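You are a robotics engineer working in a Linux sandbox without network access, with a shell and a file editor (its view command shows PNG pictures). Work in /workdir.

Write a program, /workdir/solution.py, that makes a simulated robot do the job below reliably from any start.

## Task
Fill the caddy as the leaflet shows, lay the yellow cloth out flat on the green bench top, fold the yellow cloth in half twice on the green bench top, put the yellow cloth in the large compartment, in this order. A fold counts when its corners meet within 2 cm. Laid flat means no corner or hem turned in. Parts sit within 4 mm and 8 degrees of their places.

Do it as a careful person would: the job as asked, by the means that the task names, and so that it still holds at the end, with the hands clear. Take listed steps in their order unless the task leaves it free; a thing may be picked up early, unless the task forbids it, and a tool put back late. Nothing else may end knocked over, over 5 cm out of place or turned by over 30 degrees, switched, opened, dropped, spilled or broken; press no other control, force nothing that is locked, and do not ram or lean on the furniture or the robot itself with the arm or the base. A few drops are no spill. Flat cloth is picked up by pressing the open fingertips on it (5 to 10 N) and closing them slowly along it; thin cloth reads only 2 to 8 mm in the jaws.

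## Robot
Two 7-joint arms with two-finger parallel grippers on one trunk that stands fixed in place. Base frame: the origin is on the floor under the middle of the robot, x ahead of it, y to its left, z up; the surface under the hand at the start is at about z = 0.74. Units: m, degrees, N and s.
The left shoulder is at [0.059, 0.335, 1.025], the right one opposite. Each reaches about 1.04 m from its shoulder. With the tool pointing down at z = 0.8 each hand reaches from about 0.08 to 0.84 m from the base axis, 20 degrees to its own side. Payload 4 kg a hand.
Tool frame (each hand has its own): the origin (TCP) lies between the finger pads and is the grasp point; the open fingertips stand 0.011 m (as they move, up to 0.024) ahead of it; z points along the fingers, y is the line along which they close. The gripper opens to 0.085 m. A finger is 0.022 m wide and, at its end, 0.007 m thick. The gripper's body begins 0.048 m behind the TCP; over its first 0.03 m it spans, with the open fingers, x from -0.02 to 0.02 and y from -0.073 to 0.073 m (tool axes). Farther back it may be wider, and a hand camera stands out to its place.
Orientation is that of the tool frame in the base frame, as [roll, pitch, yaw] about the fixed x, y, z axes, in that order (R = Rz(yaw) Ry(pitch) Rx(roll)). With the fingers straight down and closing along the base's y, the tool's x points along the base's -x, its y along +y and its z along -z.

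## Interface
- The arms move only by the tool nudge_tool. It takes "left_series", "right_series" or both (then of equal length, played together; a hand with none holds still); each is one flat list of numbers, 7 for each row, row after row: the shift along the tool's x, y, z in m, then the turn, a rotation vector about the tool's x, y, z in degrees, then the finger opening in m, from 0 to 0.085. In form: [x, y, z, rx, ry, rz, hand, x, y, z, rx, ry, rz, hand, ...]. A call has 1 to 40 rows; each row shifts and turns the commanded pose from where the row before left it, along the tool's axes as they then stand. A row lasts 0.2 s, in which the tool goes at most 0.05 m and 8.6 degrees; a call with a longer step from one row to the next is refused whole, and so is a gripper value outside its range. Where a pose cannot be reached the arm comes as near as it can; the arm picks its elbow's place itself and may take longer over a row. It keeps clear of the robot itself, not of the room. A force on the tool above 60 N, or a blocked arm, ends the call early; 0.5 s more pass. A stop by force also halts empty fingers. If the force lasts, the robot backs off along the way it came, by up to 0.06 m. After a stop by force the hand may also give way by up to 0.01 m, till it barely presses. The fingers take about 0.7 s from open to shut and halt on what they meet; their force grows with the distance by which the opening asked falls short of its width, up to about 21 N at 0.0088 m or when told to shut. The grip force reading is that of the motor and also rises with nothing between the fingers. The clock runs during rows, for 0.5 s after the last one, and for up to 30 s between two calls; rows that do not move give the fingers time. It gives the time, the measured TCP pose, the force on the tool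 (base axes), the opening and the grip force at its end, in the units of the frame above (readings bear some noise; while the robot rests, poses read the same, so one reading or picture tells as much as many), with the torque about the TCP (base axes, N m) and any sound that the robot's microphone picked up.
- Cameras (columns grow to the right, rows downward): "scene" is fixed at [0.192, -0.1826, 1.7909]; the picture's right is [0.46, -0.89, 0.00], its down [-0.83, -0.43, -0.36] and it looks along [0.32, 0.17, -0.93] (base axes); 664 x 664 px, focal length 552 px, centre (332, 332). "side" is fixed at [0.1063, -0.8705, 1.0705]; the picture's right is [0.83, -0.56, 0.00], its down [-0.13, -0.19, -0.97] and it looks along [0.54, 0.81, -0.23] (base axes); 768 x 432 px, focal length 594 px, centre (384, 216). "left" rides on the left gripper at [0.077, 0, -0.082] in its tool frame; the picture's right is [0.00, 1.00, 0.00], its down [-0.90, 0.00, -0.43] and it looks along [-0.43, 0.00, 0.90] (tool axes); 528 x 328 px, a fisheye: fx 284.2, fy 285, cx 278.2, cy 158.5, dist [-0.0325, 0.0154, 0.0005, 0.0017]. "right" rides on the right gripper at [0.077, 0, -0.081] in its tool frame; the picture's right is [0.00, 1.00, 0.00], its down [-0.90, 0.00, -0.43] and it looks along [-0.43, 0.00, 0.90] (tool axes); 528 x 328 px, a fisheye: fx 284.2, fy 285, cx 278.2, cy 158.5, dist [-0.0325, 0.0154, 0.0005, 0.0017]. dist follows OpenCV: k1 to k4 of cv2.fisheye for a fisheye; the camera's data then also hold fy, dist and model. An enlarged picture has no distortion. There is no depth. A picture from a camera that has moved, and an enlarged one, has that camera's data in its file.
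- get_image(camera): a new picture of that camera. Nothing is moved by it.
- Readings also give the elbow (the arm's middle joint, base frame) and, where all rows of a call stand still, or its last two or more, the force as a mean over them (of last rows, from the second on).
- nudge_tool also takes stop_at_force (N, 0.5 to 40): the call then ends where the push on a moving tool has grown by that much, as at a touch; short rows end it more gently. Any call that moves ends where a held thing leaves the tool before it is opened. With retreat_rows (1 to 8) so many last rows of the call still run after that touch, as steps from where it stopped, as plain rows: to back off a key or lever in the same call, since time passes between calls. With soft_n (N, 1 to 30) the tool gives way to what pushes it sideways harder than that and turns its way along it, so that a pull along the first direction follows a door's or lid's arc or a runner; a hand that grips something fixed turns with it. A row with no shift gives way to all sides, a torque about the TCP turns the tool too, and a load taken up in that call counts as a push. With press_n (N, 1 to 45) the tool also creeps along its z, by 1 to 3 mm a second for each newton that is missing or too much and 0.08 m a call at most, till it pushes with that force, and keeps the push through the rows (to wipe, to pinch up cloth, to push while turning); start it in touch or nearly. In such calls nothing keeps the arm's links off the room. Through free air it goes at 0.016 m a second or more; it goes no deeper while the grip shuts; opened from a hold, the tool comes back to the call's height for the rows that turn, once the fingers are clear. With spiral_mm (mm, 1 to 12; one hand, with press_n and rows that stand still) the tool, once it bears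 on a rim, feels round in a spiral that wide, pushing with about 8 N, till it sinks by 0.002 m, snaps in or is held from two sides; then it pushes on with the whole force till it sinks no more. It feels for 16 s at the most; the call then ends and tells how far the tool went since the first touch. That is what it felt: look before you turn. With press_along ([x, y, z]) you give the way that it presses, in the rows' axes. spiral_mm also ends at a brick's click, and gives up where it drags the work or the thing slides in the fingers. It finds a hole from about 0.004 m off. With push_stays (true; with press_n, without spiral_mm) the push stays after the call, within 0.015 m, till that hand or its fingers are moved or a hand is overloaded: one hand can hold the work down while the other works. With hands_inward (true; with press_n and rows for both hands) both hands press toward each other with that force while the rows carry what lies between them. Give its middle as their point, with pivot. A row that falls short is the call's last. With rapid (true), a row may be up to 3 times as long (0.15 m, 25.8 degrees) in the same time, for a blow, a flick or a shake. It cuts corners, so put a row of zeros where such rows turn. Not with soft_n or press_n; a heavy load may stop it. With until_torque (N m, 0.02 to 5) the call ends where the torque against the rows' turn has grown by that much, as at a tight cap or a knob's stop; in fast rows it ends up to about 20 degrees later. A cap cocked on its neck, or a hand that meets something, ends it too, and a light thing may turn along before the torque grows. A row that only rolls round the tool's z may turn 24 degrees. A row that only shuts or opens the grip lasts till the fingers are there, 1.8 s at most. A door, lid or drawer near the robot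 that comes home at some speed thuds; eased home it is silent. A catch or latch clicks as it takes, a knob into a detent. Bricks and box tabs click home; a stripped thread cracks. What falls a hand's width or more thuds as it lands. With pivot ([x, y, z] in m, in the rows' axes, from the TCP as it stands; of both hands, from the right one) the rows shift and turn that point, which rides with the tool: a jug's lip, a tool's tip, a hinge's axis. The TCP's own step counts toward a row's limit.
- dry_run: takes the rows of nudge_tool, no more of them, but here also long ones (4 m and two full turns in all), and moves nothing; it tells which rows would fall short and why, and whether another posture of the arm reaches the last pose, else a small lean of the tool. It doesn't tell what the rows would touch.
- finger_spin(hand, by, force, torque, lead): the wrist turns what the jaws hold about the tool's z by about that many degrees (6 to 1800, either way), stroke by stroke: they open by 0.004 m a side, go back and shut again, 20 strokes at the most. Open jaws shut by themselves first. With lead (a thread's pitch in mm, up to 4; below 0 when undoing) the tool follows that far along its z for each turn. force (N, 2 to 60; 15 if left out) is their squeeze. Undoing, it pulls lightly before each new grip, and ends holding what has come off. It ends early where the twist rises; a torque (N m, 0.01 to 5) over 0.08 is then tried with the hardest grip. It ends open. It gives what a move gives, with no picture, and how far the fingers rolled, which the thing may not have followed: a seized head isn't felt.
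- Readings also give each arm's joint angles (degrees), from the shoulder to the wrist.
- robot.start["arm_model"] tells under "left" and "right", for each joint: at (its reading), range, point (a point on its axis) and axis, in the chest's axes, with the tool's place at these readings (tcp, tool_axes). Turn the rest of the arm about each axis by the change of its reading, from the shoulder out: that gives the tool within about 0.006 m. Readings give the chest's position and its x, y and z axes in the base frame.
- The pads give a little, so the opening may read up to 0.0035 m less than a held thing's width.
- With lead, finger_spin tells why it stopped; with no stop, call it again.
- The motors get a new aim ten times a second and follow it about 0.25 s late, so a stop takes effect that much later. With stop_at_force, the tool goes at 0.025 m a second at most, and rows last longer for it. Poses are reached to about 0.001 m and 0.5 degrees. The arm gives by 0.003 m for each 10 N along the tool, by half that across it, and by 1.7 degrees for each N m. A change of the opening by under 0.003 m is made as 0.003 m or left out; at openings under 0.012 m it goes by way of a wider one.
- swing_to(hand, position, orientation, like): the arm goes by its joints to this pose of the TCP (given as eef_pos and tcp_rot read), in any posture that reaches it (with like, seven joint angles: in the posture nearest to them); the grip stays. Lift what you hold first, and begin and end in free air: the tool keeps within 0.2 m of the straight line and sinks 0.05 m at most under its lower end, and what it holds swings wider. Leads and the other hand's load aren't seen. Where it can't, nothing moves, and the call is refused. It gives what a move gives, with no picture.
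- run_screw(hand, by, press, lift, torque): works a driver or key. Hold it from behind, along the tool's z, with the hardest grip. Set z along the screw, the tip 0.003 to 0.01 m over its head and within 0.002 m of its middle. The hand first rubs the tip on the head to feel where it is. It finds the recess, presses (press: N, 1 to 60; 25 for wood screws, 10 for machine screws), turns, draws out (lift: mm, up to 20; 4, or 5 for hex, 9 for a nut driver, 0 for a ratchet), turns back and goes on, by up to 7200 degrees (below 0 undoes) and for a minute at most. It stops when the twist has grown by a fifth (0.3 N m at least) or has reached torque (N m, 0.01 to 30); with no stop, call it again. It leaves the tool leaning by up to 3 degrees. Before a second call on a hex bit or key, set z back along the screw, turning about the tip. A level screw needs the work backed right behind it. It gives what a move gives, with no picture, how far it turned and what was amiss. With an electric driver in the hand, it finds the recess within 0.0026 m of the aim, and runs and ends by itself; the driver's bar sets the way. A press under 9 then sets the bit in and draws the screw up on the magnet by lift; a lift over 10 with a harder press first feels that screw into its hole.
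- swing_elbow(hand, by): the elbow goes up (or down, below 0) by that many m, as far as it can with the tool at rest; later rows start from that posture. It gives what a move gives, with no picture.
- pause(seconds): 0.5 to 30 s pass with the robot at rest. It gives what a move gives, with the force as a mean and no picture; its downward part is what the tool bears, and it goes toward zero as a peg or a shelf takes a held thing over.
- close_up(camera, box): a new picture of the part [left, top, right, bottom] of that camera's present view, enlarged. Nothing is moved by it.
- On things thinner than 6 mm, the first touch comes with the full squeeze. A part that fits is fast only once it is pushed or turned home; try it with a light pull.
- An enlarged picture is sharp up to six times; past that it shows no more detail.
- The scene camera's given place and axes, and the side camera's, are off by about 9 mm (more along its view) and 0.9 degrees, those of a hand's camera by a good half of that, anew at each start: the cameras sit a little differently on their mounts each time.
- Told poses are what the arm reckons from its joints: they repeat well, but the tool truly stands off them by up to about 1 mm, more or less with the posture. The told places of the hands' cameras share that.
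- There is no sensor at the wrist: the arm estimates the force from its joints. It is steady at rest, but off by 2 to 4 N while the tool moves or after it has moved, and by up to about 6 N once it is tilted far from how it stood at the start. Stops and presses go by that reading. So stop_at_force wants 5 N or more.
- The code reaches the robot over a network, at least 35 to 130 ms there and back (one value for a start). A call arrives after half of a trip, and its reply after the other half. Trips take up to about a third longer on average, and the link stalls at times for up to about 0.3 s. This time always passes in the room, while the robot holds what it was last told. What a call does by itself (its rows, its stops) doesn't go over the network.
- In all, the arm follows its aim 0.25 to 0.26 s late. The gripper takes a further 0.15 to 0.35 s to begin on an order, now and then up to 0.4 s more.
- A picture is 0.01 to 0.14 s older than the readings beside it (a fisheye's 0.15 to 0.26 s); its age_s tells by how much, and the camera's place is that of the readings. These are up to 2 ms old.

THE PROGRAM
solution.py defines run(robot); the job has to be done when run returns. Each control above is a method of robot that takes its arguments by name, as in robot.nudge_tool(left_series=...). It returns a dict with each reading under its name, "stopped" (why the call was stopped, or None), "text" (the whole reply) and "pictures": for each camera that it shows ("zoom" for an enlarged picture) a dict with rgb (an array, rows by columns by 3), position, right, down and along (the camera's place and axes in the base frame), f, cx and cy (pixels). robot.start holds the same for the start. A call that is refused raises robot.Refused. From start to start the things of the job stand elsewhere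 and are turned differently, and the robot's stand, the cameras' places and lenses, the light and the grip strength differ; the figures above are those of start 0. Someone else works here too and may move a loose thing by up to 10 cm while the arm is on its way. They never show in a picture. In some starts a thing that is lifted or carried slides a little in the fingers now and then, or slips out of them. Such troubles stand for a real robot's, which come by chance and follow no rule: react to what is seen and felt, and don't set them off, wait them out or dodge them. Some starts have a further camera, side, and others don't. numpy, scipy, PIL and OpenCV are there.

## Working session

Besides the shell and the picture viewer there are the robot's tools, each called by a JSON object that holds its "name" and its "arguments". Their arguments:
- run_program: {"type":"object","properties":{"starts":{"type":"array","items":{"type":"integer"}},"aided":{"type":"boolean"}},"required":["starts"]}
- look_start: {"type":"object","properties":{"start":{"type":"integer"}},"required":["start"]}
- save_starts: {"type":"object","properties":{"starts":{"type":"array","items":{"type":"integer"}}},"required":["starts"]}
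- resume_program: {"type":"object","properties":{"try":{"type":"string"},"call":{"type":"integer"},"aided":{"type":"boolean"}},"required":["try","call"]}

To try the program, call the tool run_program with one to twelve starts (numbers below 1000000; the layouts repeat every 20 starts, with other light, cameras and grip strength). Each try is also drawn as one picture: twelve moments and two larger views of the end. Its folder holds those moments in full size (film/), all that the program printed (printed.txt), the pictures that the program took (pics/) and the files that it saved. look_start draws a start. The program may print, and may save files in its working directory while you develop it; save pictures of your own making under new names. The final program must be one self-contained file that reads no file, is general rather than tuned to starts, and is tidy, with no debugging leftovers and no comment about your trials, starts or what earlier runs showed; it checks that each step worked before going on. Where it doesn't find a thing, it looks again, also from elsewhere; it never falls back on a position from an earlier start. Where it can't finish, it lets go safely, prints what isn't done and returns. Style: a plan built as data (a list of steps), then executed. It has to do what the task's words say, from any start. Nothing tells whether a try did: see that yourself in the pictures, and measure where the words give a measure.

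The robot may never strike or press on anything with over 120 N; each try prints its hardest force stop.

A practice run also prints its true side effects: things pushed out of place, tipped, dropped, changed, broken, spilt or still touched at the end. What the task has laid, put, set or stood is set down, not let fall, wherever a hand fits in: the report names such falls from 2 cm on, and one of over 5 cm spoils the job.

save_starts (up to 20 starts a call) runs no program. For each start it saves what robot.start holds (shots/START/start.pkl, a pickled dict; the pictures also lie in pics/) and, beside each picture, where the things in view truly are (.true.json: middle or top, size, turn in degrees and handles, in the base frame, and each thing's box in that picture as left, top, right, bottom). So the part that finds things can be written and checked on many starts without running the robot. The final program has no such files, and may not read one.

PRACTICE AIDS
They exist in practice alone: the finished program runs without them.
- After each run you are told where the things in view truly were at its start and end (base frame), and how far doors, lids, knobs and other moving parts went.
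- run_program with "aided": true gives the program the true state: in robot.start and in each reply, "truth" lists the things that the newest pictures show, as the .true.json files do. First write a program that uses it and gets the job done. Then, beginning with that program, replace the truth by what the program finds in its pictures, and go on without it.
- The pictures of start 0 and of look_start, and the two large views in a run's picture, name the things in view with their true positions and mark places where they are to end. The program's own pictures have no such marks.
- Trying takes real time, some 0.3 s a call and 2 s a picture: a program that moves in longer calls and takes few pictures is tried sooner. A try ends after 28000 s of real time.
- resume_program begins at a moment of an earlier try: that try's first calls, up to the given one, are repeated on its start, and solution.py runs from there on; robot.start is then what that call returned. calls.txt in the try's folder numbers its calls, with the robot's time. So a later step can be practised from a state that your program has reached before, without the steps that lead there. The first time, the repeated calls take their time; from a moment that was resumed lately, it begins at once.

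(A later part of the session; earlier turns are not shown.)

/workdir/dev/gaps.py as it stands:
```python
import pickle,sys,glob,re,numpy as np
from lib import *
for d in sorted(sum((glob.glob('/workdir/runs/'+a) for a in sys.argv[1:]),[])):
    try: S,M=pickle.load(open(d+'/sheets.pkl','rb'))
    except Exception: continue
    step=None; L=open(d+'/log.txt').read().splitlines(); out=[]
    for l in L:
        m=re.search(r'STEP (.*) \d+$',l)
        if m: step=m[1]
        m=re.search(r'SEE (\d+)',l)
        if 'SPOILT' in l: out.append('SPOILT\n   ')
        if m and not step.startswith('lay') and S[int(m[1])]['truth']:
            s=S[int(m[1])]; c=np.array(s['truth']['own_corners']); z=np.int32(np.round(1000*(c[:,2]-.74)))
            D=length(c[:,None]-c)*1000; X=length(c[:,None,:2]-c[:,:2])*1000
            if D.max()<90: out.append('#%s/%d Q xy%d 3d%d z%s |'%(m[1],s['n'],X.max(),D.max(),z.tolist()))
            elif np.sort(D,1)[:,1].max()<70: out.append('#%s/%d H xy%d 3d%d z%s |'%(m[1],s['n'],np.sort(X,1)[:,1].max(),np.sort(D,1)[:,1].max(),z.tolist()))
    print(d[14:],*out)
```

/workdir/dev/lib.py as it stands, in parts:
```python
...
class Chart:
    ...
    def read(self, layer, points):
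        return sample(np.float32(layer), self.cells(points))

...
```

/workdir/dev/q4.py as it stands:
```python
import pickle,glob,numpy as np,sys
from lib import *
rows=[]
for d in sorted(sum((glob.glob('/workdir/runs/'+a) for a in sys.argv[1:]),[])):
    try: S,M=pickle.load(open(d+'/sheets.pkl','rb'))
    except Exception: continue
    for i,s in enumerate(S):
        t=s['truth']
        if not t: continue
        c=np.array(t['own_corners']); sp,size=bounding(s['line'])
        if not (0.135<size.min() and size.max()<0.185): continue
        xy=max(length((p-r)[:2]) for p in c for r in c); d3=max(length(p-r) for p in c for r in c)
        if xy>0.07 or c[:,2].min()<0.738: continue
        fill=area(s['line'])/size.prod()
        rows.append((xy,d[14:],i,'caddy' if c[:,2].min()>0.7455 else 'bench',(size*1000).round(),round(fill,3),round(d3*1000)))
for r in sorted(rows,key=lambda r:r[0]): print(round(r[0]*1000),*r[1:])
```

```bash
cd /workdir/runs; ls -d 1[4-5]* | tr '\n' ' '; for s in 179 173 176; do echo == $s; grep -n -A200 "STEP fold the cloth in half$\|STEP fold the cloth in half [0-9]" 157_start$s/log.txt | cut -c1-170 | grep -v astray | head -90; done
```

```text
140_start46 141_start46 142_start46 143_start46 144_start46 145_start148 145_start149 145_start150 145_start151 145_start152 145_start153 145_start154 145_start155 145_start156 145_start157 145_start158 145_start159 146_start154 147_start154 148_start154 149_start154 150_start160 150_start161 150_start162 150_start163 150_start164 150_start165 150_start166 150_start167 150_start168 150_start169 150_start170 150_start171 151_start154 152_start154 153_start154 154_start154 155_start154 156_start154 157_start172 157_start173 157_start174 157_start175 157_start176 157_start177 157_start178 157_start179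 157_start180 157_start181 157_start182 157_start183 158_start154 == 179
113:[659] STEP fold the cloth in half 276
114-[659] expect 1 [297. 296.] lack 8 fill 0.972
115-[659] fold 1 along last trail -1.0
116-[659] move [('left', -1, 0, [0.509, 0.27]), ('right', -1, 0, [0.447, 0.022])] 0.262 [0.46 0.05] 36 face 1
118-[678]   dry left hand would fall short: row 6, 7, 8 (row 6: the arm would meet the robot's body; short by 0.021 m and 0.0 degrees; another posture of the arm reaches 
119-[678]   dry every row is in reach
120-[678]   other lane [0.46 0.26] -36
121-[692]   gathered [0.006, 0.006] [0.0024, 0.0024]
122-[693]   lifted [] [0.0024, 0.0024]
123-[702]   laid [0.0024, 0.0024] [-1. -1.  0.] [-1.  1.  1.]
124-[712]   relax right [-31.  14.  21.  96.  -5.  71. 123.]
125-[721] SEE 9 cover 0.51 size [300. 150.] lacks [145, 145, 145, 43]  | open 0.52 top 0.753 d 289 12 295 9 296 288
126-[721] expect 2 [300. 150.] lack 3 fill 0.975
127-[721] STEP fold the cloth in half again 296
128-[721] expect 2 [300. 150.] lack 3 fill 0.975
129-[721] expect 2 [300. 150.] lack 3 fill 0.975
130-[721]   end shift 0.5 45 err -2.5
131-[721]   overhang -252.7 54.2 true centre [[146.0, -70.0], [-143.0, -70.0], [-150.0, -74.0], [145.0, -72.0]]
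132-[721] slide left 1 0 [0.51   0.2259] [0.4295 0.477 ] 36
134-[734]   ! 301 nudge_tool stopped in row 2 (left hand): the held thing left the tool; the commanded pose is now the measured one {}
135-[738] SEE 10 cover 0.49 size [293. 150.] lacks [148, 147, 145, 50]  | open 0.5 top 0.753 d 286 12 290 14 293 284
136-[738] expect 2 [293. 150.] lack 15 fill 0.965
137-[738]   end shift 1.5 34 err -1.0
138-[738]   overhang 25.3 90.0 true centre [[143.0, -71.0], [-143.0, -69.0], [-150.0, -73.0], [140.0, -73.0]]
139-[738] flip -1 0 [0.4625 0.3503] 90
141-[751]   scooped 0.0024
142-[759]   laid 0.0024 [-0.42 -0.87 -1.61]
143-[765] STEP smooth the cloth's hems 314
144-[765] wipe [('left', 0, [0.441, 0.353])]
145-[778]   ! 318 nudge_tool stopped in row 2 (left hand): the held thing left the tool; the commanded pose is now the measured one {}
146-[778] wipe [('left', 0, [0.424, 0.353])]
147-[795] SEE 11 cover 0.25 size [151. 150.] lacks [207, 155, 151, 147]  | open 0.26 top 0.763 d 4 7 14 9 7 7
148-[795] expect 4 [151. 150.] lack 2 fill 0.961
149-[795] STEP smooth the cloth's corners down 326
150-[795] expect 4 [151. 150.] lack 2 fill 0.961
151-[795] slide left 1 0 [0.4184 0.4027] [0.4095 0.5354] 136
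153-[810]   ! 331 nudge_tool stopped in row 2 (left hand): the held thing left the tool; the commanded pose is now the measured one {}
154-[811] bend 55 1 0 [0.4095 0.5354]
155-[817] MISHAP smooth the cloth's corners down the arms stand awkwardly
156-[824]   relax left [-39.  14.  11.  96.  -3.  71. 120.]
157-[831] SEE 12 cover 0.25 size [156. 148.] lacks [212, 157, 157, 146]  | open 0.26 top 0.763 d 3 8 16 10 9 9
158-[831] expect 4 [156. 148.] lack 5 fill 0.941
159-[831] slide left 1 0 [0.4115 0.535 ] [0.4095 0.5354] 2
161-[843] bend 55 -1 0 [0.4095 0.5354]
162-[851]   rest [ 0.0006 -0.0008 -0.0009] [-0.7 -2.3  5.6] 0.0377
163-[854]   bowed [-2.48  0.1   6.2 ] 0.0379
164-[857] STEP slide the cloth toward the caddy 349
165-[861] SEE 13 cover 0.23 size [151. 150.] lacks [241, 180, 179, 146]  | open 0.25 top 0.763 d 6 9 28 20 11 19
166-[861] expect 4 [151. 150.] lack 35 fill 0.888
167-[861] SPOILT no hand can slide it toward the caddy
168-[861] STEP lay the cloth out flat 352
169-[878] SEE 14 cover 0.24 size [151. 150.] lacks [238, 178, 178, 146]  | open 0.25 top 0.763 d 6 9 28 20 11 19
170-[878]   lacks [(238.6, '', []), (178.3, 'R', []), (178.1, '', []), (146.2, 'R', []), (148.2, '', [])]
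171-[878] toss 91 0.58
172-[878] move [('left', -1, 0, [0.339, 0.563])] 0.0 [ 0.48 -0.07] 89 face -1
173-[894]   gathered [0.0052] [0.0024]
174-[895]   lifted [] [0.0024]
175-[910]   laid [0.002] [-2. -1. -1.]
176-[919] SEE 15 cover 0.27 size [166. 156.] lacks [209, 155, 153, 144]  | open 0.27 top 0.77 d 14 4 61 58 14 57
177-[919]   lacks [(209.2, '', []), (155.4, '', []), (153.3, '', []), (144.5, '', []), (141.2, '', [])]
178-[919] toss 94 0.85
179-[919] move [('left', -1, 0, [0.479, 0.09])] 0.0 [ 0.48 -0.07] 98 face -1
180-[936]   gathered [0.0024] [0.0024]
181-[938]   lifted [] [0.0024]
182-[951]   laid [0.0024] [-1. -0.  1.]
183-[965] SEE 16 cover 0.50 size [299. 149.] lacks [151, 145, 145, 55]  | open 0.49 top 0.776 d 205 89 273 36 293 185
184-[965]   lacks [(151.6, 'R', []), (145.3, '', []), (145.3, 'R', []), (55.2, 'R', []), (42.8, '', [])]
185-[965] pair 0.55 
186-[965] move [('right', 1, 0, [0.551, -0.014]), ('left', -1, 0, [0.391, 0.177])] 0.245 [0.38 0.02] 0 face -1
187-[977]   dry every row is in reach
188-[984]   gathered [0.0015, 0.0015] [0.0015, 0.0015]
189-[985]   lifted [] [0.0015, 0.0015]
190-[992]   taut False 0.245 0.248
191-[1000]   laid [0.0015, 0.0015] [0. 1. 1.] [-1.  2. -1.]
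192-[1013]   relax left [ -94.   53. -102.   94.   52.   97.   64.]
193-[1023] SEE 17 cover 0.45 size [303. 241.] lacks [139, 130, 89, 76]  | open 0.45 top 0.774 d 256 131 267 278 265 139
194-[1023]   lacks [(139.7, 'R', []), (130.1, 'R', []), (89.5, 'R', []), (76.8, 'R', []), (68.3, '', [])]
195-[1023] pair 0.25 
196-[1023] move [('right', 1, 0, [0.572, 0.017]), ('left', -1, 0, [0.384, 0.131])] 0.22 [0.36 0.05] -12 face -1
197-[1039]   dry every row is in reach
198-[1046]   gathered [0.0015, 0.0024] [0.0015, 0.0024]
199-[1048]   lifted [] [0.0015, 0.0024]
200-[1056]   taut False 0.22 0.247
201-[1065]   laid [0.0015, 0.0024] [-0.  1. -1.] [-2. -2. -1.]
202-[1074]   relax right [ -1.  22.  63.  97. -19.  74. 139.]
203-[1083] SEE 18 cover 0.95 size [295. 291.] lacks [21, 10, 7, 6]  | open 0.93 top 0.757 d 255 286 286 276 384 395
204-[1083]   lacks [(21.8, 'R', [(25, 17)]), (10.6, '', [(16, 15)]), (7.7, '', [(6, 1)]), (6.4, '', [(3, 1)]), (9.1, '', [])]
205-[1083] wipe [('right', 0, [0.417, 0.155])]
206-[1102]   ! 423 nudge_tool stopped in row 2 (right hand): the held thing left the tool; the commanded pose is now the measured one {}
207-[1113] SEE 19 cover 0.98 size [301. 291.] lacks [12, 7, 4, 4]  | open 0.96 top 0.755 d 280 287 287 285 406 399
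== 173
79:[511] STEP fold the cloth in half 249
80-[511] expect 1 [300. 299.] lack 7 fill 0.971
81-[511] fold 1 along last trail -1.0
82-[511] move [('left', -1, 0, [0.497, 0.287]), ('right', -1, 0, [0.483, 0.031])] 0.262 [0.46 0.26] -36 face 1
84-[530]   dry every row is in reach
85-[543]   gathered [0.0023, 0.0023] [0.0023, 0.0023]
86-[544]   lifted [] [0.0023, 0.0023]
87-[553]   laid [0.0023, 0.0023] [-3. -1.  0.] [ 4.  4. -1.]
88-[564]   relax right [-37.  15.  12.  95.  -3.  71. 120.]
89-[572] SEE 5 cover 0.52 size [302. 153.] lacks [146, 143, 140, 43]  | open 0.52 top 0.753 d 296 11 288 17 302 282
90-[572] expect 2 [302. 153.] lack 3 fill 0.969
91-[572] STEP fold the cloth in half again 268
92-[572] expect 2 [302. 153.] lack 3 fill 0.969
93-[572] expect 2 [302. 153.] lack 3 fill 0.969
94-[572]   end shift -0.3 46 err 0.8
95-[572]   overhang -255.8 54.1 true centre [[150.0, -68.0], [-146.0, -71.0], [-152.0, -72.0], [136.0, -73.0]]
96-[572] slide left 1 0 [0.5063 0.2264] [0.4307 0.481 ] 36
98-[584]   ! 273 nudge_tool stopped in row 2 (left hand): the held thing left the tool; the commanded pose is now the measured one {}
99-[588] SEE 6 cover 0.49 size [294. 150.] lacks [78, 76, 75, 72]  | open 0.51 top 0.751 d 286 10 289 27 292 284
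100-[588] expect 2 [294. 150.] lack 7 fill 0.960
101-[588]   end shift 0.2 33 err 1.0
102-[588]   overhang 24.2 89.8 true centre [[139.0, -66.0], [-146.0, -67.0], [-151.0, -68.0], [138.0, -70.0]]
103-[588] flip -1 0 [0.4639 0.3518] 90
105-[602]   scooped 0.0023
106-[609]   laid 0.0023 [-0.45 -1.03 -0.35]
107-[615] STEP smooth the cloth's hems 286
108-[615] wipe [('left', 0, [0.443, 0.355])]
109-[627] wipe [('left', 0, [0.425, 0.355])]
110-[637]   ! 294 nudge_tool stopped in row 2 (left hand): the held thing left the tool; the commanded pose is now the measured one {}
111-[641] SEE 7 cover 0.26 size [154. 154.] lacks [206, 153, 149, 145]  | open 0.27 top 0.76 d 16 6 13 5 16 11
112-[641] expect 4 [154. 154.] lack 3 fill 0.951
113-[641] STEP smooth the cloth's corners down 298
114-[641] expect 4 [154. 154.] lack 3 fill 0.951
115-[641] slide left 1 0 [0.4472 0.4055] [0.4509 0.538 ] 135
117-[656] bend 55 -1 10 [0.4509 0.538 ]
118-[665]   rest [-0.001  -0.0003 -0.0008] [-1.1 -1.8  6. ] 0.038
119-[668]   bowed [ 1.78 -0.19  2.98] 0.038
120-[671] STEP slide the cloth toward the caddy 309
121-[675] SEE 8 cover 0.25 size [154. 152.] lacks [206, 155, 153, 150]  | open 0.26 top 0.759 d 26 4 15 15 26 13
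122-[675] expect 4 [154. 152.] lack 27 fill 0.907
123-[675] slide left 1 0 [0.4553 0.5574] [0.425 0.15 ] 29
125-[690] STEP put the cloth in the large compartment 317
126-[700] caddy ([-1.0, -0.9], 0.12)
127-[708] SEE 9 cover 0.26 size [154. 152.] lacks [205, 153, 149, 145]  | open 0.27 top 0.759 d 14 6 12 5 16 9
128-[708] expect 4 [154. 152.] lack 3 fill 0.961
129-[708] move [('right', 1, 0, [0.46, 0.091])] 0.0 [ 0.6445 -0.2691] 478 face 1
131-[726]   gathered [0.0033] [0.0033]
132-[727]   lifted [] [0.0033]
133-[735]   laid [0.0033] [1. 0. 1.]
134-[740] STEP see that it lies within the walls 336
135-[746] SEE 10 cover 0.27 size [158. 153.] lacks [205, 150, 150, 143]  | open 0.28 top 0.769 d 23 4 20 6 25 18
136-[746] expect 4 [158. 153.] lack 1 fill 0.956
137-[746]   room 12
138-[746] expect 4 [158. 153.] lack 1 fill 0.956
139-[746] STEP take the hands clear 339
140-[751] DONE
== 176
121:[744] STEP fold the cloth in half 302
122-[744] expect 1 [298. 297.] lack 8 fill 0.966
123-[744] fold 1 along last trail -1.0
124-[744] move [('left', -1, 0, [0.482, 0.313]), ('right', -1, 0, [0.482, 0.057])] 0.262 [0.46 0.29] -36 face 1
126-[763]   dry every row is in reach
127-[771]   gathered [0.0026, 0.0026] [0.0026, 0.0026]
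128-[772]   lifted [] [0.0026, 0.0026]
129-[781]   laid [0.0026, 0.0026] [1. 0. 1.] [ 1.  3. -1.]
130-[791]   relax right [-40.  14.  10.  96.  -3.  71. 120.]
131-[799] SEE 11 cover 0.52 size [302. 152.] lacks [145, 144, 142, 67]  | open 0.52 top 0.751 d 265 43 292 7 298 259
132-[799] expect 2 [302. 152.] lack 5 fill 0.971
133-[799] STEP fold the cloth in half again 321
134-[799] expect 2 [302. 152.] lack 5 fill 0.971
135-[799] expect 2 [302. 152.] lack 5 fill 0.971
136-[799]   end shift -0.3 56 err 1.8
137-[799]   overhang -277.8 54.6 true centre [[146.0, -69.0], [-118.0, -43.0], [-152.0, -69.0], [140.0, -72.0]]
138-[799] slide left 1 0 [0.5071 0.2547] [0.4291 0.532 ] 35
140-[812]   ! 326 nudge_tool stopped in row 2 (left hand): the held thing left the tool; the commanded pose is now the measured one {}
141-[816] SEE 12 cover 0.48 size [289. 149.] lacks [147, 147, 146, 49]  | open 0.49 top 0.75 d 253 42 286 7 284 254
142-[816] expect 2 [289. 149.] lack 16 fill 0.948
143-[816]   end shift -0.7 35 err 1.1
144-[816]   overhang 27.6 89.0 true centre [[131.0, -68.0], [-119.0, -43.0], [-152.0, -69.0], [133.0, -69.0]]
145-[816] flip -1 0 [0.4593 0.4048] 89
147-[830]   scooped 0.0029
148-[837]   laid 0.0029 [-0.56 -0.7  -0.51]
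149-[843] STEP smooth the cloth's hems 339
150-[843] wipe [('left', 0, [0.438, 0.408])]
151-[855]   ! 343 nudge_tool stopped in row 2 (left hand): the held thing left the tool; the commanded pose is now the measured one {}
152-[856] wipe [('left', 0, [0.421, 0.408])]
153-[868] SEE 13 cover 0.27 size [156. 154.] lacks [209, 152, 151, 143]  | open 0.27 top 0.761 d 43 42 18 4 19 46
154-[868] expect 4 [156. 154.] lack 6 fill 0.955
155-[868] STEP smooth the cloth's corners down 351
156-[868] expect 4 [156. 154.] lack 6 fill 0.955
157-[868] slide left 1 0 [0.4235 0.457 ] [0.4293 0.5881] 139
159-[882]   ! 356 nudge_tool stopped in row 2 (left hand): the held thing left the tool; the commanded pose is now the measured one {}
160-[883] bend 55 -1 10 [0.4293 0.5881]
161-[892]   rest [ 0.0018 -0.001  -0.0012] [ 0.7 -3.6  5.7] 0.0381
162-[894]   bowed [0.2  1.63 1.48] 0.0371
163-[898] STEP slide the cloth toward the caddy 363
164-[902] SEE 14 cover 0.23 size [157. 150.] lacks [256, 187, 183, 145]  | open 0.25 top 0.76 d 41 30 21 7 22 42
165-[902] expect 4 [157. 150.] lack 50 fill 0.833
166-[902] slide left -1 0 [0.4335 0.6184] [0.425 0.125] -8
168-[917]   ! 371 nudge_tool stopped in row 2 (left hand): the held thing left the tool; the commanded pose is now the measured one {}
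169-[918] STEP put the cloth in the large compartment 372
170-[921]   relax left [-39.  14.  11.  96.  -3.  71. 120.]
171-[928] caddy ([1.3, -0.7], -0.51)
172-[936] SEE 15 cover 0.26 size [154. 151.] lacks [208, 154, 151, 145]  | open 0.27 top 0.761 d 16 2 17 5 14 19
173-[936] expect 4 [154. 151.] lack 4 fill 0.972
174-[936] move [('right', 1, 0, [0.417, 0.053])] 0.0 [ 0.6059 -0.2491] 125 face 1
176-[953]   gathered [0.0035] [0.0035]
177-[955]   lifted [] [0.0035]
178-[964]   laid [0.0035] [ 2.  2. -0.]
179-[968] STEP see that it lies within the walls 392
180-[973] SEE 16 cover 0.27 size [157. 155.] lacks [202, 148, 145, 146]  | open 0.26 top 0.767 d 19 3 18 5 16 21
181-[973] expect 4 [157. 155.] lack 4 fill 0.952
182-[973]   room 13
183-[973] expect 4 [157. 155.] lack 4 fill 0.952
184-[973] STEP take the hands clear 395
185-[979] DONE
```

```bash
cd /workdir/dev; python3 q4.py '14[5-9]*' '15*' | awk '{print}' | grep -c .; python3 q4.py '145*' '150*' '157*' '158*' '15[1-6]*' | grep caddy;  python3 gaps.py '157*' '150*' | cut -c1-420; sed -n 205,290p ../runs/157_start179/log.txt | grep -v astray | cut -c1-150
```

```text
132
5 157_start178 27 caddy [152. 151.] 0.956 11
6 150_start171 8 caddy [152. 152.] 0.963 14
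6 150_start161 15 caddy [151. 149.] 0.962 9
7 150_start165 15 caddy [162. 158.] 0.898 11
7 157_start180 15 caddy [155. 149.] 0.97 11
8 157_start181 17 caddy [156. 155.] 0.95 8
10 157_start182 29 caddy [152. 150.] 0.977 11
11 145_start149 17 caddy [162. 157.] 0.912 21
13 145_start153 22 caddy [181. 163.] 0.823 22
13 145_start153 23 caddy [180. 177.] 0.797 22
17 145_start152 13 caddy [164. 163.] 0.864 20
17 145_start152 14 caddy [166. 164.] 0.874 20
17 145_start153 21 caddy [153. 152.] 0.96 17
18 157_start176 16 caddy [157. 155.] 0.952 21
19 145_start153 20 caddy [158. 150.] 0.94 19
19 157_start177 20 caddy [160. 148.] 0.901 21
19 157_start177 21 caddy [158. 155.] 0.907 21
21 158_start154 4 caddy [176. 166.] 0.875 21
22 157_start173 10 caddy [158. 153.] 0.956 25
23 150_start170 13 caddy [162. 158.] 0.938 23
26 157_start175 16 caddy [170. 156.] 0.872 27
26 157_start175 17 caddy [174. 159.] 0.868 27
26 150_start169 14 caddy [170. 151.] 0.903 26
27 145_start151 16 caddy [159. 159.] 0.913 27
27 145_start150 19 caddy [158. 154.] 0.937 39
33 151_start154 5 caddy [169. 164.] 0.885 40
33 157_start179 30 caddy [159. 154.] 0.933 37
34 157_start179 29 caddy [171. 156.] 0.9 37
46 145_start154 21 caddy [154. 150.] 0.95 54
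150_start160 #17/85 H xy29 3d29 z[8, 20, 1, 11] | #18/88 H xy29 3d29 z[10, 14, -10, 14] | #19/91 Q xy27 3d28 z[2, 2, 14, 9] | SPOILT
   
150_start161 #13/77 H xy9 3d15 z[13, 20, 8, 1] | #14/80 H xy10 3d15 z[4, 20, 8, -7] | #15/83 Q xy6 3d9 z[8, 7, 7, 15] | #16/86 Q xy15 3d25 z[-38, -44, -48, -28] | SPOILT
   
150_start162 #22/105 H xy4 3d13 z[1, 14, 17, 4] | #23/108 H xy5 3d13 z[1, 14, 5, -7] | #24/111 Q xy30 3d32 z[1, 16, 11, 22] |
150_start163 #11/95 H xy7 3d16 z[15, 17, 3, 1] | #12/98 H xy13 3d21 z[1, 17, 3, -16] | #13/101 Q xy17 3d25 z[6, 16, 3, 26] | #14/104 Q xy12 3d20 z[-18, -30, -33, -17] | #15/108 Q xy12 3d12 z[5, 3, 1, 6] | #16/112 Q xy12 3d12 z[4, 3, 1, 6] | SPOILT
   
150_start164 #12/73 H xy7 3d11 z[12, 10, 1, 1] | #13/76 H xy7 3d14 z[-2, 10, 1, -15] | #14/79 Q xy26 3d27 z[8, 3, 1, 14] | SPOILT
   
150_start165 #9/80 H xy9 3d21 z[5, 1, 1, 20] | #10/83 H xy7 3d31 z[5, 1, -15, 16] | #11/86 H xy13 3d31 z[5, 1, -19, 9] | #12/89 Q xy10 3d23 z[2, 1, 23, 1] | #13/92 Q xy28 3d29 z[-44, -47, -37, -40] | #14/96 Q xy9 3d12 z[2, 1, 13, 2] | #15/99 Q xy7 3d11 z[8, 7, 18, 9] |
150_start166
150_start167
150_start168 #9/76 H xy6 3d6 z[1, 1, 1, 2] | #10/79 H xy6 3d6 z[1, -16, -12, 2] | #11/82 Q xy19 3d24 z[1, 23, 10, 2] | SPOILT
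    #21/104 H xy9 3d21 z[10, 22, 3, 1] | #22/107 H xy10 3d20 z[3, 22, 3, -11] | #23/110 Q xy10 3d22 z[13, 12, 3, 23] | #24/113 Q xy17 3d30 z[-24, -31, -42, -17] | SPOILT
   
150_start169 #9/82 H xy11 3d21 z[11, 19, 1, 6] | #10/85 H xy11 3d21 z[3, 19, 1, -2] | #11/88 Q xy9 3d14 z[10, 8, 1, 13] | #12/91 Q xy26 3d30 z[-44, -41, -47, -33] | #13/95 Q xy10 3d12 z[4, 3, 1, 10] | #14/98 Q xy26 3d26 z[10, 13, 7, 16] |
150_start170 #8/75 H xy6 3d11 z[1, 11, 2, 1] | #9/78 H xy11 3d17 z[-20, -6, 2, 1] | #10/81 Q xy15 3d20 z[19, 5, 3, 1] | #11/84 Q xy21 3d26 z[-12, -17, -18, -28] | #12/88 Q xy19 3d19 z[8, 1, 2, 1] | #13/91 Q xy23 3d23 z[14, 7, 8, 7] |
150_start171 #6/60 H xy7 3d7 z[1, 5, 7, 5] | #7/63 H xy7 3d12 z[-17, -7, 7, 6] | #8/66 Q xy5 3d14 z[20, 10, 9, 6] | #9/69 Q xy13 3d27 z[7, -6, -11, -17] | #10/72 Q xy27 3d30 z[-31, -37, -40, -42] | #11/76 Q xy5 3d6 z[11, 9, 7, 5] | #12/80 Q xy6 3d7 z[12, 9, 7, 5] | #13/84 Q xy5 3d7 z[12, 9, 7, 5] | #14/88 Q xy6 3d7 z[12, 8, 6, 5] | #15/92 Q xy6 3d7 z[12, 9, 7, 5] | #16/96 Q xy6 3d7 z[12, 9, 7, 5] | SPOILT
   
157_start172 #23/107 H xy4 3d18 z[19, 15, 1, 1] | #24/110 H xy14 3d25 z[7, 15, 1, -14] | #25/113 Q xy19 3d24 z[5, 2, 1, 20] | #26/116 Q xy27 3d32 z[-39, -38, -43, -27] | #27/120 Q xy14 3d19 z[4, 2, 1, 16] |
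157_start173 #5/65 H xy14 3d17 z[1, 1, 10, 10] | #6/68 H xy5 3d27 z[-20, 1, 10, 7] | #7/71 Q xy10 3d16 z[15, 1, 2, 10] | #8/74 Q xy22 3d26 z[-32, -46, -47, -37] | #9/78 Q xy12 3d15 z[12, 1, 2, 7] | #10/81 Q xy22 3d24 z[19, 7, 8, 14] |
157_start174 #16/89 H xy5 3d10 z[1, 9, 10, 1] | #17/92 H xy15 3d18 z[1, 9, -3, -14] | #18/95 Q xy20 3d25 z[1, 6, 5, 19] | #19/98 Q xy18 3d26 z[-47, -44, -34, -25] | #20/102 Q xy19 3d20 z[1, 6, 4, 6] | #21/106 Q xy26 3d26 z[1, 4, 4, 4] | SPOILT
   
157_start175 #10/69 H xy9 3d20 z[36, 18, 1, 15] | #11/72 H xy12 3d20 z[26, 10, 1, 15] | #12/75 Q xy14 3d18 z[11, 12, 1, 3] | #13/78 Q xy14 3d25 z[5, 9, -16, -4] | #14/81 Q xy19 3d29 z[-34, -18, -41, -38] | #15/85 Q xy13 3d15 z[8, 10, 1, 1] | #16/88 Q xy25 3d26 z[14, 14, 7, 9] | SPOILT
    #25/108 H xy37 3d39 z[2, 13, 3, 1] | SPOILT
   
157_start176 #11/71 H xy43 3d43 z[1, 1, 5, 1] | #12/74 H xy42 3d42 z[-21, 1, 5, -14] | #13/77 Q xy44 3d45 z[15, 1, 1, 14] | #14/80 Q xy34 3d42 z[-42, -21, -48, -46] | #15/84 Q xy18 3d19 z[9, 1, 2, 8] | #16/87 Q xy18 3d21 z[19, 7, 8, 18] |
157_start177 #15/78 H xy6 3d8 z[18, 13, 1, 1] | #16/81 H xy5 3d5 z[7, 5, 1, 1] | #17/84 Q xy10 3d11 z[3, 7, 1, 1] | #18/87 Q xy17 3d27 z[-38, -28, -49, -42] | #19/91 Q xy12 3d13 z[3, 6, 1, 1] | #20/94 Q xy19 3d20 z[10, 15, 7, 7] | #21/97 Q xy19 3d20 z[10, 15, 7, 7] |
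157_start178 #13/96 H xy6 3d12 z[2, 14, 3, 1] | #14/99 H xy2 3d13 z[2, 6, -7, 1] | #15/102 Q xy31 3d33 z[2, 6, 16, 1] | SPOILT
    #25/124 H xy11 3d12 z[22, 11, 6, 16] | #26/127 H xy8 3d15 z[22, 7, -6, 16] | #27/130 Q xy5 3d10 z[9, 10, 16, 6] | #28/133 Q xy11 3d14 z[-39, -36, -31, -40] | #29/137 Q xy6 3d9 z[3, 4, 10, 2] |
157_start179 #9/72 H xy8 3d12 z[11, 13, 4, 2] | #10/75 H xy8 3d14 z[9, 13, 4, -5] | #11/78 Q xy12 3d13 z[9, 8, 4, 10] | #12/81 Q xy11 3d16 z[2, 1, -6, 6] | #13/84 Q xy15 3d27 z[-48, -50, -57, -34] | SPOILT
    #23/106 H xy13 3d18 z[14, 1, 1, 2] | #24/109 H xy13 3d30 z[10, -17, 1, 2] | #25/112 Q xy25 3d30 z[4, 19, 1, 3] | #26/115 Q xy24 3d45 z[-27, 1, -37, -38] | #27/119 Q xy22 3d29 z[4, 21, 1, 3] | #28/123 Q xy23 3d29 z[4, 20, 1, 2] | #29/126 Q xy33 3d37 z[9, 23, 7, 9] | #30/129 Q xy33 3d36 z[9, 23, 7, 9] |
157_start180 #10/69 H xy3 3d8 z[3, 9, 1, 1] | #11/72 H xy2 3d8 z[-7, 9, 1, -13] | #12/75 Q xy8 3d13 z[11, 1, 1, 14] | #13/78 Q xy23 3d24 z[-46, -44, -47, -38] | #14/82 Q xy5 3d9 z[9, 2, 1, 9] | #15/85 Q xy7 3d11 z[16, 9, 7, 16] |
157_start181 #12/100 H xy2 3d4 z[1, 10, 14, 3] | #13/103 H xy2 3d4 z[-16, 10, 14, -12] | #14/106 Q xy11 3d14 z[15, 4, 6, 14] | #15/109 Q xy20 3d24 z[-24, -37, -38, -36] | #16/113 Q xy11 3d11 z[7, 4, 5, 9] | #17/116 Q xy7 3d7 z[16, 11, 13, 17] |
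157_start182 #8/70 H xy18 3d19 z[4, 1, 6, 5] | #9/73 H xy18 3d20 z[4, -13, -5, 5] | #10/76 Q xy23 3d29 z[3, 25, 8, 4] | #11/79 Q xy20 3d26 z[-36, -20, -26, -35] | #12/83 Q xy15 3d16 z[1, 9, 7, 1] | #13/87 Q xy29 3d29 z[1, 8, 8, 1] | SPOILT
    #27/117 H xy4 3d12 z[4, 16, 17, 12] | #28/120 H xy5 3d16 z[-9, 7, 17, 12] | #29/123 Q xy10 3d11 z[13, 8, 9, 7] | #30/126 Q xy12 3d16 z[-17, -28, -30, -32] |
157_start183
[1083] wipe [('right', 0, [0.417, 0.155])]
[1102]   ! 423 nudge_tool stopped in row 2 (right hand): the held thing left the tool; the commanded pose is now the measured one {}
[1113] SEE 19 cover 0.98 size [301. 291.] lacks [12, 7, 4, 4]  | open 0.96 top 0.755 d 280 287 287 285 406 399
[1122]   relax left [-95.  34. -78.  94.  34.  80.  83.]
[1128] SEE 20 cover 0.97 size [295. 291.] lacks [12, 6, 6, 5]  | open 0.96 top 0.755 d 280 287 287 285 406 399
[1128]   lacks [(12.3, 'R', [(13, 15)]), (6.9, '', [(2, 1)]), (6.5, 'R', [(6, 9)]), (5.6, 'R', [(2, 1)]), (6.0, '', [])]
[1128] wipe [('left', 0, [0.576, 0.11])]
[1148] SEE 21 cover 0.99 size [298. 297.] lacks [7, 6, 4, 3]  | open 0.98 top 0.751 d 286 292 288 285 408 406
[1160] SEE 22 cover 0.98 size [295. 294.] lacks [7, 6, 5, 4]  | open 0.98 top 0.751 d 286 292 288 285 408 406
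[1160]   lacks [(7.2, '', [(7, 10)]), (6.1, 'R', [(5, 9)]), (5.6, '', [(1, 1)]), (4.8, 'R', [(2, 1)]), (3.7, '', [])]
[1160] STEP fold the cloth in half 447
[1160] expect 1 [295. 294.] lack 7 fill 0.973
[1160] fold 1 along last trail -1.0
[1160] move [('right', 1, 0, [0.44, -0.094]), ('left', 1, 0, [0.49, 0.157])] 0.262 [0.48 0.02] 180 face 1
[1176]   dry every row is in reach
[1184]   gathered [0.0024, 0.0071] [0.0024, 0.0069]
[1186]   lifted [] [0.0024, 0.0028]
[1195]   laid [0.0024, 0.0032] [-0.  4.  0.] [-2. -4. -1.]
[1215] SEE 23 cover 0.51 size [300. 152.] lacks [147, 144, 142, 46]  | open 0.49 top 0.766 d 19 293 4 289 285 297
[1215] expect 2 [300. 152.] lack 5 fill 0.969
[1215] STEP fold the cloth in half again 466
[1215] expect 2 [300. 152.] lack 5 fill 0.969
[1215] expect 2 [300. 152.] lack 5 fill 0.969
[1215]   end shift -1.5 13 err -2.5
[1215]   overhang -427.0 90.0 true centre [[143.0, 70.0], [151.0, 59.0], [-142.0, 71.0], [-146.0, 71.0]]
[1215] slide left 1 0 [0.4225 0.024 ] [0.4295 0.477 ] 0
[1234]   ! 471 nudge_tool stopped in row 2 (left hand): the held thing left the tool; the commanded pose is now the measured one {}
[1238] SEE 24 cover 0.49 size [297. 149.] lacks [152, 148, 146, 50]  | open 0.5 top 0.762 d 30 286 5 292 287 291
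[1238] expect 2 [297. 149.] lack 8 fill 0.960
[1238]   end shift 1.5 37 err -1.0
[1238]   overhang 24.0 90.4 true centre [[145.0, 65.0], [143.0, 52.0], [-142.0, 69.0], [-147.0, 70.0]]
[1238] flip -1 0 [0.4002 0.3488] 90
[1253]   scooped 0.0028
[1260]   laid 0.0024 [-0.67 -0.88 -2.33]
[1266] STEP smooth the cloth's hems 484
[1266] wipe [('left', 0, [0.421, 0.352])]
[1279] wipe [('left', 0, [0.439, 0.352])]
[1291] SEE 25 cover 0.26 size [153. 151.] lacks [208, 155, 151, 147]  | open 0.26 top 0.76 d 25 30 5 5 8 30
[1291] expect 4 [153. 151.] lack 3 fill 0.960
[1291] STEP smooth the cloth's corners down 495
[1291] expect 4 [153. 151.] lack 3 fill 0.960
[1291] slide left -1 0 [0.4437 0.4053] [0.4495 0.5354] -133
[1308]   ! 500 nudge_tool stopped in row 2 (left hand): the held thing left the tool; the commanded pose is now the measured one {}
[1309] bend 55 -1 0 [0.4495 0.5354]
[1319]   rest [ 0.0007 -0.0011 -0.0004] [-2.  -2.1  7.8] 0.0377
[1322]   bowed [-0.78 -0.99  6.16] 0.0379
[1325] STEP slide the cloth toward the caddy 507
[1329] SEE 26 cover 0.24 size [151. 150.] lacks [213, 161, 157, 153]  | open 0.26 top 0.76 d 31 45 2 14 15 45
[1329] expect 4 [151. 150.] lack 21 fill 0.921
[1329] slide left 1 0 [0.4456 0.5501] [0.425 0.025] 16
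[1347]   ! 515 nudge_tool stopped in row 2 (left hand): the held thing left the tool; the commanded pose is now the measured one {}
[1348] STEP put the cloth in the large compartment 516
[1358] caddy ([1.3, -2.2], -0.29)
[1367] SEE 27 cover 0.26 size [156. 151.] lacks [207, 153, 148, 151]  | open 0.27 top 0.761 d 23 30 5 8 9 29
[1367] expect 4 [156. 151.] lack 7 fill 0.939
[1367] move [('right', 1, 0, [0.447, -0.038])] 0.0 [ 0.5905 -0.4179] 472 face 1
[1386]   gathered [0.0024] [0.0024]
[1386]   lifted [] [0.0024]
[1390] MISHAP put the cloth in the large compartment the fingers did not get hold of it
[1399] caddy ([1.1, -2.2], -0.31)
[1408] SEE 28 cover 0.26 size [155. 149.] lacks [210, 156, 154, 147]  | open 0.27 top 0.761 d 21 29 6 9 9 29
[1408] expect 4 [155. 149.] lack 4 fill 0.951
[1408] move [('right', 1, 0, [0.442, -0.024])] 0.0 [ 0.5906 -0.418 ] 472 face 1
[1426]   gathered [0.0041] [0.0036]
[1428]   lifted [] [0.0032]
[1436]   laid [0.0036] [0. 2. 1.]
[1441] STEP see that it lies within the walls 551
[1446] SEE 29 cover 0.28 size [171. 156.] lacks [208, 154, 150, 143]  | open 0.26 top 0.776 d 24 37 8 15 17 37
[1446] expect 4 [171. 156.] lack 5 fill 0.900
[1446]   room -3
[1446] slide right 1 0 [ 0.5549 -0.3596] [ 0.5744 -0.3396] -15
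[1460] MISHAP see that it lies within the walls it lay against a wall
[1468] SEE 30 cover 0.27 size [159. 154.] lacks [210, 154, 153, 145]  | open 0.27 top 0.774 d 23 37 7 15 17 36
[1468] expect 4 [159. 154.] lack 5 fill 0.933
[1468]   room 23
[1468] expect 4 [159. 154.] lack 5 fill 0.933
[1468] STEP take the hands clear 563
[1473] DONE
```

```bash
cd /workdir/dev; cat > t179.py <<'E'
import pickle,numpy as np
from lib import *
import fake
print(open('fake.py').read())
E
python3 t179.py; cat t_berth.py; cat src/50_workplace.py | head -135
```

```text
"""Offline: a Workplace with a kinematic fake robot, for the planner."""
from t_survey import *
import time,lib
def bench_of(i):
    f=f'/workdir/dev/cache/b{i}.pkl'
    if not os.path.exists(f):
        d=sorted(glob.glob(f'/workdir/runs/03[5678]_start{i}'))[-1]; _,S,eyes,views=load(d); b=Bench(views); b.spots={}
        os.makedirs('/workdir/dev/cache',exist_ok=True); pickle.dump(b,open(f,'wb'))
    return pickle.load(open(f,'rb'))
class R:
    def __init__(s,i): s.start=pickle.load(open(f'/workdir/shots/{i}/start.pkl','rb'))
def place_of(i):
    p=Workplace(R(i)); p.bench=bench_of(i); p.bench.seated=[]
    for a in p.arms: a.room=p.bench.hand_room
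    return p

from fake import *
import sys
lib.log=lambda *a: None
for i in map(int,sys.argv[1:]):
    p=place_of(i); p.bench.seated=list(PARTS); F=Folder(p); out=str(i); c0=p.bench.caddy
    for a in p.arms:
        home=Pose(a.around(a.sign*47,0.40,1.02),a.sign*110); a.aim=a.pose=home; a.joints=a.posture(home)
    e=p.bench.left_end(); got=[]; F.slide=got.append
    for F.hand,d in itertools.product((1,-1),((0,0),(0.02,-0.02))):
        q=Spot(np.array([0.46,e.xy[1]-0.064]),e.yaw+45*F.hand); F.quarter=lambda s=0:(q,None)
        p.bench.caddy=replace(c0,xy=c0.xy+d); t=time.time()
        try:
            F.slide_to_caddy(); m=got[-1]
            turn=wrap(m.lane.yaw-bearing(m.holds[0].nip.inward)); b=Spot(m.lane.xy,q.yaw+turn); w=F.plan_tow(b.place([-0.073,0]),toward(b.yaw))
            out+=f' | {w.holds[0].arm.side[0]} p{w.holds[0].pitch} {"FAR" if w.lay is FAR_STOW else ""} bend {wrap(w.lane.yaw-b.yaw):.0f} rel {wrap(w.lane.yaw-c0.yaw):.0f} t{time.time()-t:.1f}'
        except Spoilt as ex: out+=' | FAIL'
    print(out,flush=True)
# ---------------------------------------------------------------- the arms at the bench

CRUISE = BENCH + 0.13


class Workplace:
    """The arms, their cameras and what these have shown of the bench."""

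    def __init__(self, robot):
        self.rig = Rig(robot)
        self.arms = list(self.rig.arms.values())
        self.eyes = {arm: Eye(self.rig, arm) for arm in self.arms}
        self.bench = None

    @staticmethod
    def stations(arm, shift=(0.0, 0.0)):
        """Poses from which an arm sees its half of the bench, the inner one first."""
        targets = [at_height(np.add((0.5, arm.sign * y), shift), BENCH) for y in (0.16, 0.5)]
        return [viewing_pose(target, 0.47, arm.sign * 90, -16) for target in targets]

    def reach(self, arm, pose, **options):
        """Takes an empty hand to a pose, by the joints where rows cannot get it there."""
        for _ in range(2):
            if any(map(arm.can_run, arm.routes(pose, CRUISE))):
                stopped = self.rig.travel(arm, pose, CRUISE, **options)
            elif (joints := arm.posture(pose, 3)) is None:
                raise Mishap(f"the {arm.side} arm does not reach {np.round(pose.pos, 3)}")
            else:
                self.rig.go(arm, arm.raised(arm.aim, CRUISE), **options)
                stopped = self.rig.swing(arm, pose, joints)
            if not stopped and length(arm.pose.pos - pose.pos) < 0.01:
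                return
            if stopped and not let_slip(stopped):
                break
        raise Mishap(f"the {arm.side} hand did not get to {np.round(pose.pos, 3)}")

    def park(self, arm):
        """Takes a hand out of the way and eases its arm's posture."""
        home = Pose(arm.around(arm.sign * 47, 0.40, 1.02), arm.sign * 110)
        if length(arm.aim.pos - home.pos) > 0.02:
            self.reach(arm, home, speed=0.24)
        if arm.strained:
            log('  relax',arm.side,np.degrees(arm.joints).round())
            self.rig.swing(arm, home, arm.posture(home))

    def withdraw(self, arm):
        """Opens the fingers a little and draws them back from what they held."""
        self.rig.grip({arm: arm.width + 0.007}, 2)
        self.rig.go(arm, arm.aim.shifted(-0.045 * arm.aim.axes[:, 2]), speed=0.12)

    def put_down(self):
        """Lowers whatever a hand still holds till it rests, and lets go of it."""
        for arm in self.arms:
            if arm.opening < 0.001 < arm.width:
                low = arm.aim.at(min(arm.aim.pos[2], BENCH + 0.03))
                log('put down',arm.side,arm.width)
                self.rig.feel(arm, low, low.pos[2])
                self.withdraw(arm)

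    def retire(self):
        """Lets go and parks both arms; one that the other holds up goes after it."""
        self.put_down()
        for arm in self.arms + self.arms:
            try:
                self.park(arm)
            except Mishap as mishap:
                print(f"parking: {mishap}")
                log('MISHAP parking',mishap)

    def get_ready(self):
        """Brings the arms into a known posture, calibrates their cameras and finds everything on the bench."""
        views = []
        for arm in self.arms:
            outer = self.stations(arm)[1]
            self.rig.swing(arm, outer, arm.posture(outer))
        for arm, eye in self.eyes.items():
            shots, fingers = [], []
            for pose in self.stations(arm):
                self.reach(arm, pose, opening=WIDE_OPEN, still=3)
                shots.append((eye.picture(), arm.pose, arm.width))
                fingers += eye.finger_pictures()
            eye.calibrate(fingers, [shot[0] for shot in shots])
            views += [eye.view(*shot) for shot in shots]
        self.bench = Bench(views)
        for arm in self.arms:
            arm.room = self.bench.hand_room

    def survey(self, shift=(0.0, 0.0), but=None):
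        """Looks over the whole bench again; returns the views."""
        views = []
        for arm, eye in self.eyes.items():
            self.park(self.rig.other(arm))
            for pose in self.stations(arm, shift):
                self.reach(arm, pose, opening=WIDE_OPEN, still=3, speed=0.24)
                views.append(eye.look(None))
        self.bench.update(views, but)
        return views

    def sight_caddy(self):
        """Measures anew where the caddy stands; returns a view of it."""
        caddy = self.bench.caddy
        arm = self.rig.left if caddy.xy[1] > 0.0 else self.rig.right
        heading = arm.sign * 100 + wrap(caddy.yaw - arm.sign * 100, 180)
        for _ in range(2):
            view = self.look_at(arm, at_height(self.bench.caddy.xy, CADDY_TOP), 0.4, heading, None)
            found = fit_caddy([view], self.bench.caddy)
            log('caddy',found and offc(found))
            if found is not None:
                self.bench.caddy = found
                break
            self.survey()
        return view

    def viewpoint(self, arm, target, distance, heading, pitch):
        """A pose from which an arm sees a target from above, with about this heading and pitch, or None."""
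        options = itertools.product((0, 30, -30, 60, -60, 90, -90, 135, -135, 180), (0, -15, 12, 24, 36))
        for turn, lean in sorted(options, key=lambda option: abs(option[0]) / 6 + abs(option[1] - pitch)):
            pose = viewing_pose(target, distance, heading + turn, lean)
            if arm.posture(pose, 10) is not None:
                return pose
        return None

    def look_at(self, arm, target, distance, heading, box=MIDDLE_BOX, pitch=-5):
        pose = self.viewpoint(arm, target, distance, heading, pitch)
        if pose is None:
            raise Trouble(f"the {arm.side} hand cannot get a view of {np.round(target, 2)}")
        self.park(self.rig.other(arm))
        if arm.strained:
            self.park(arm)
        self.reach(arm, pose, opening=WIDE_OPEN, still=3, speed=0.24)
        return self.eyes[arm].look(box)
```

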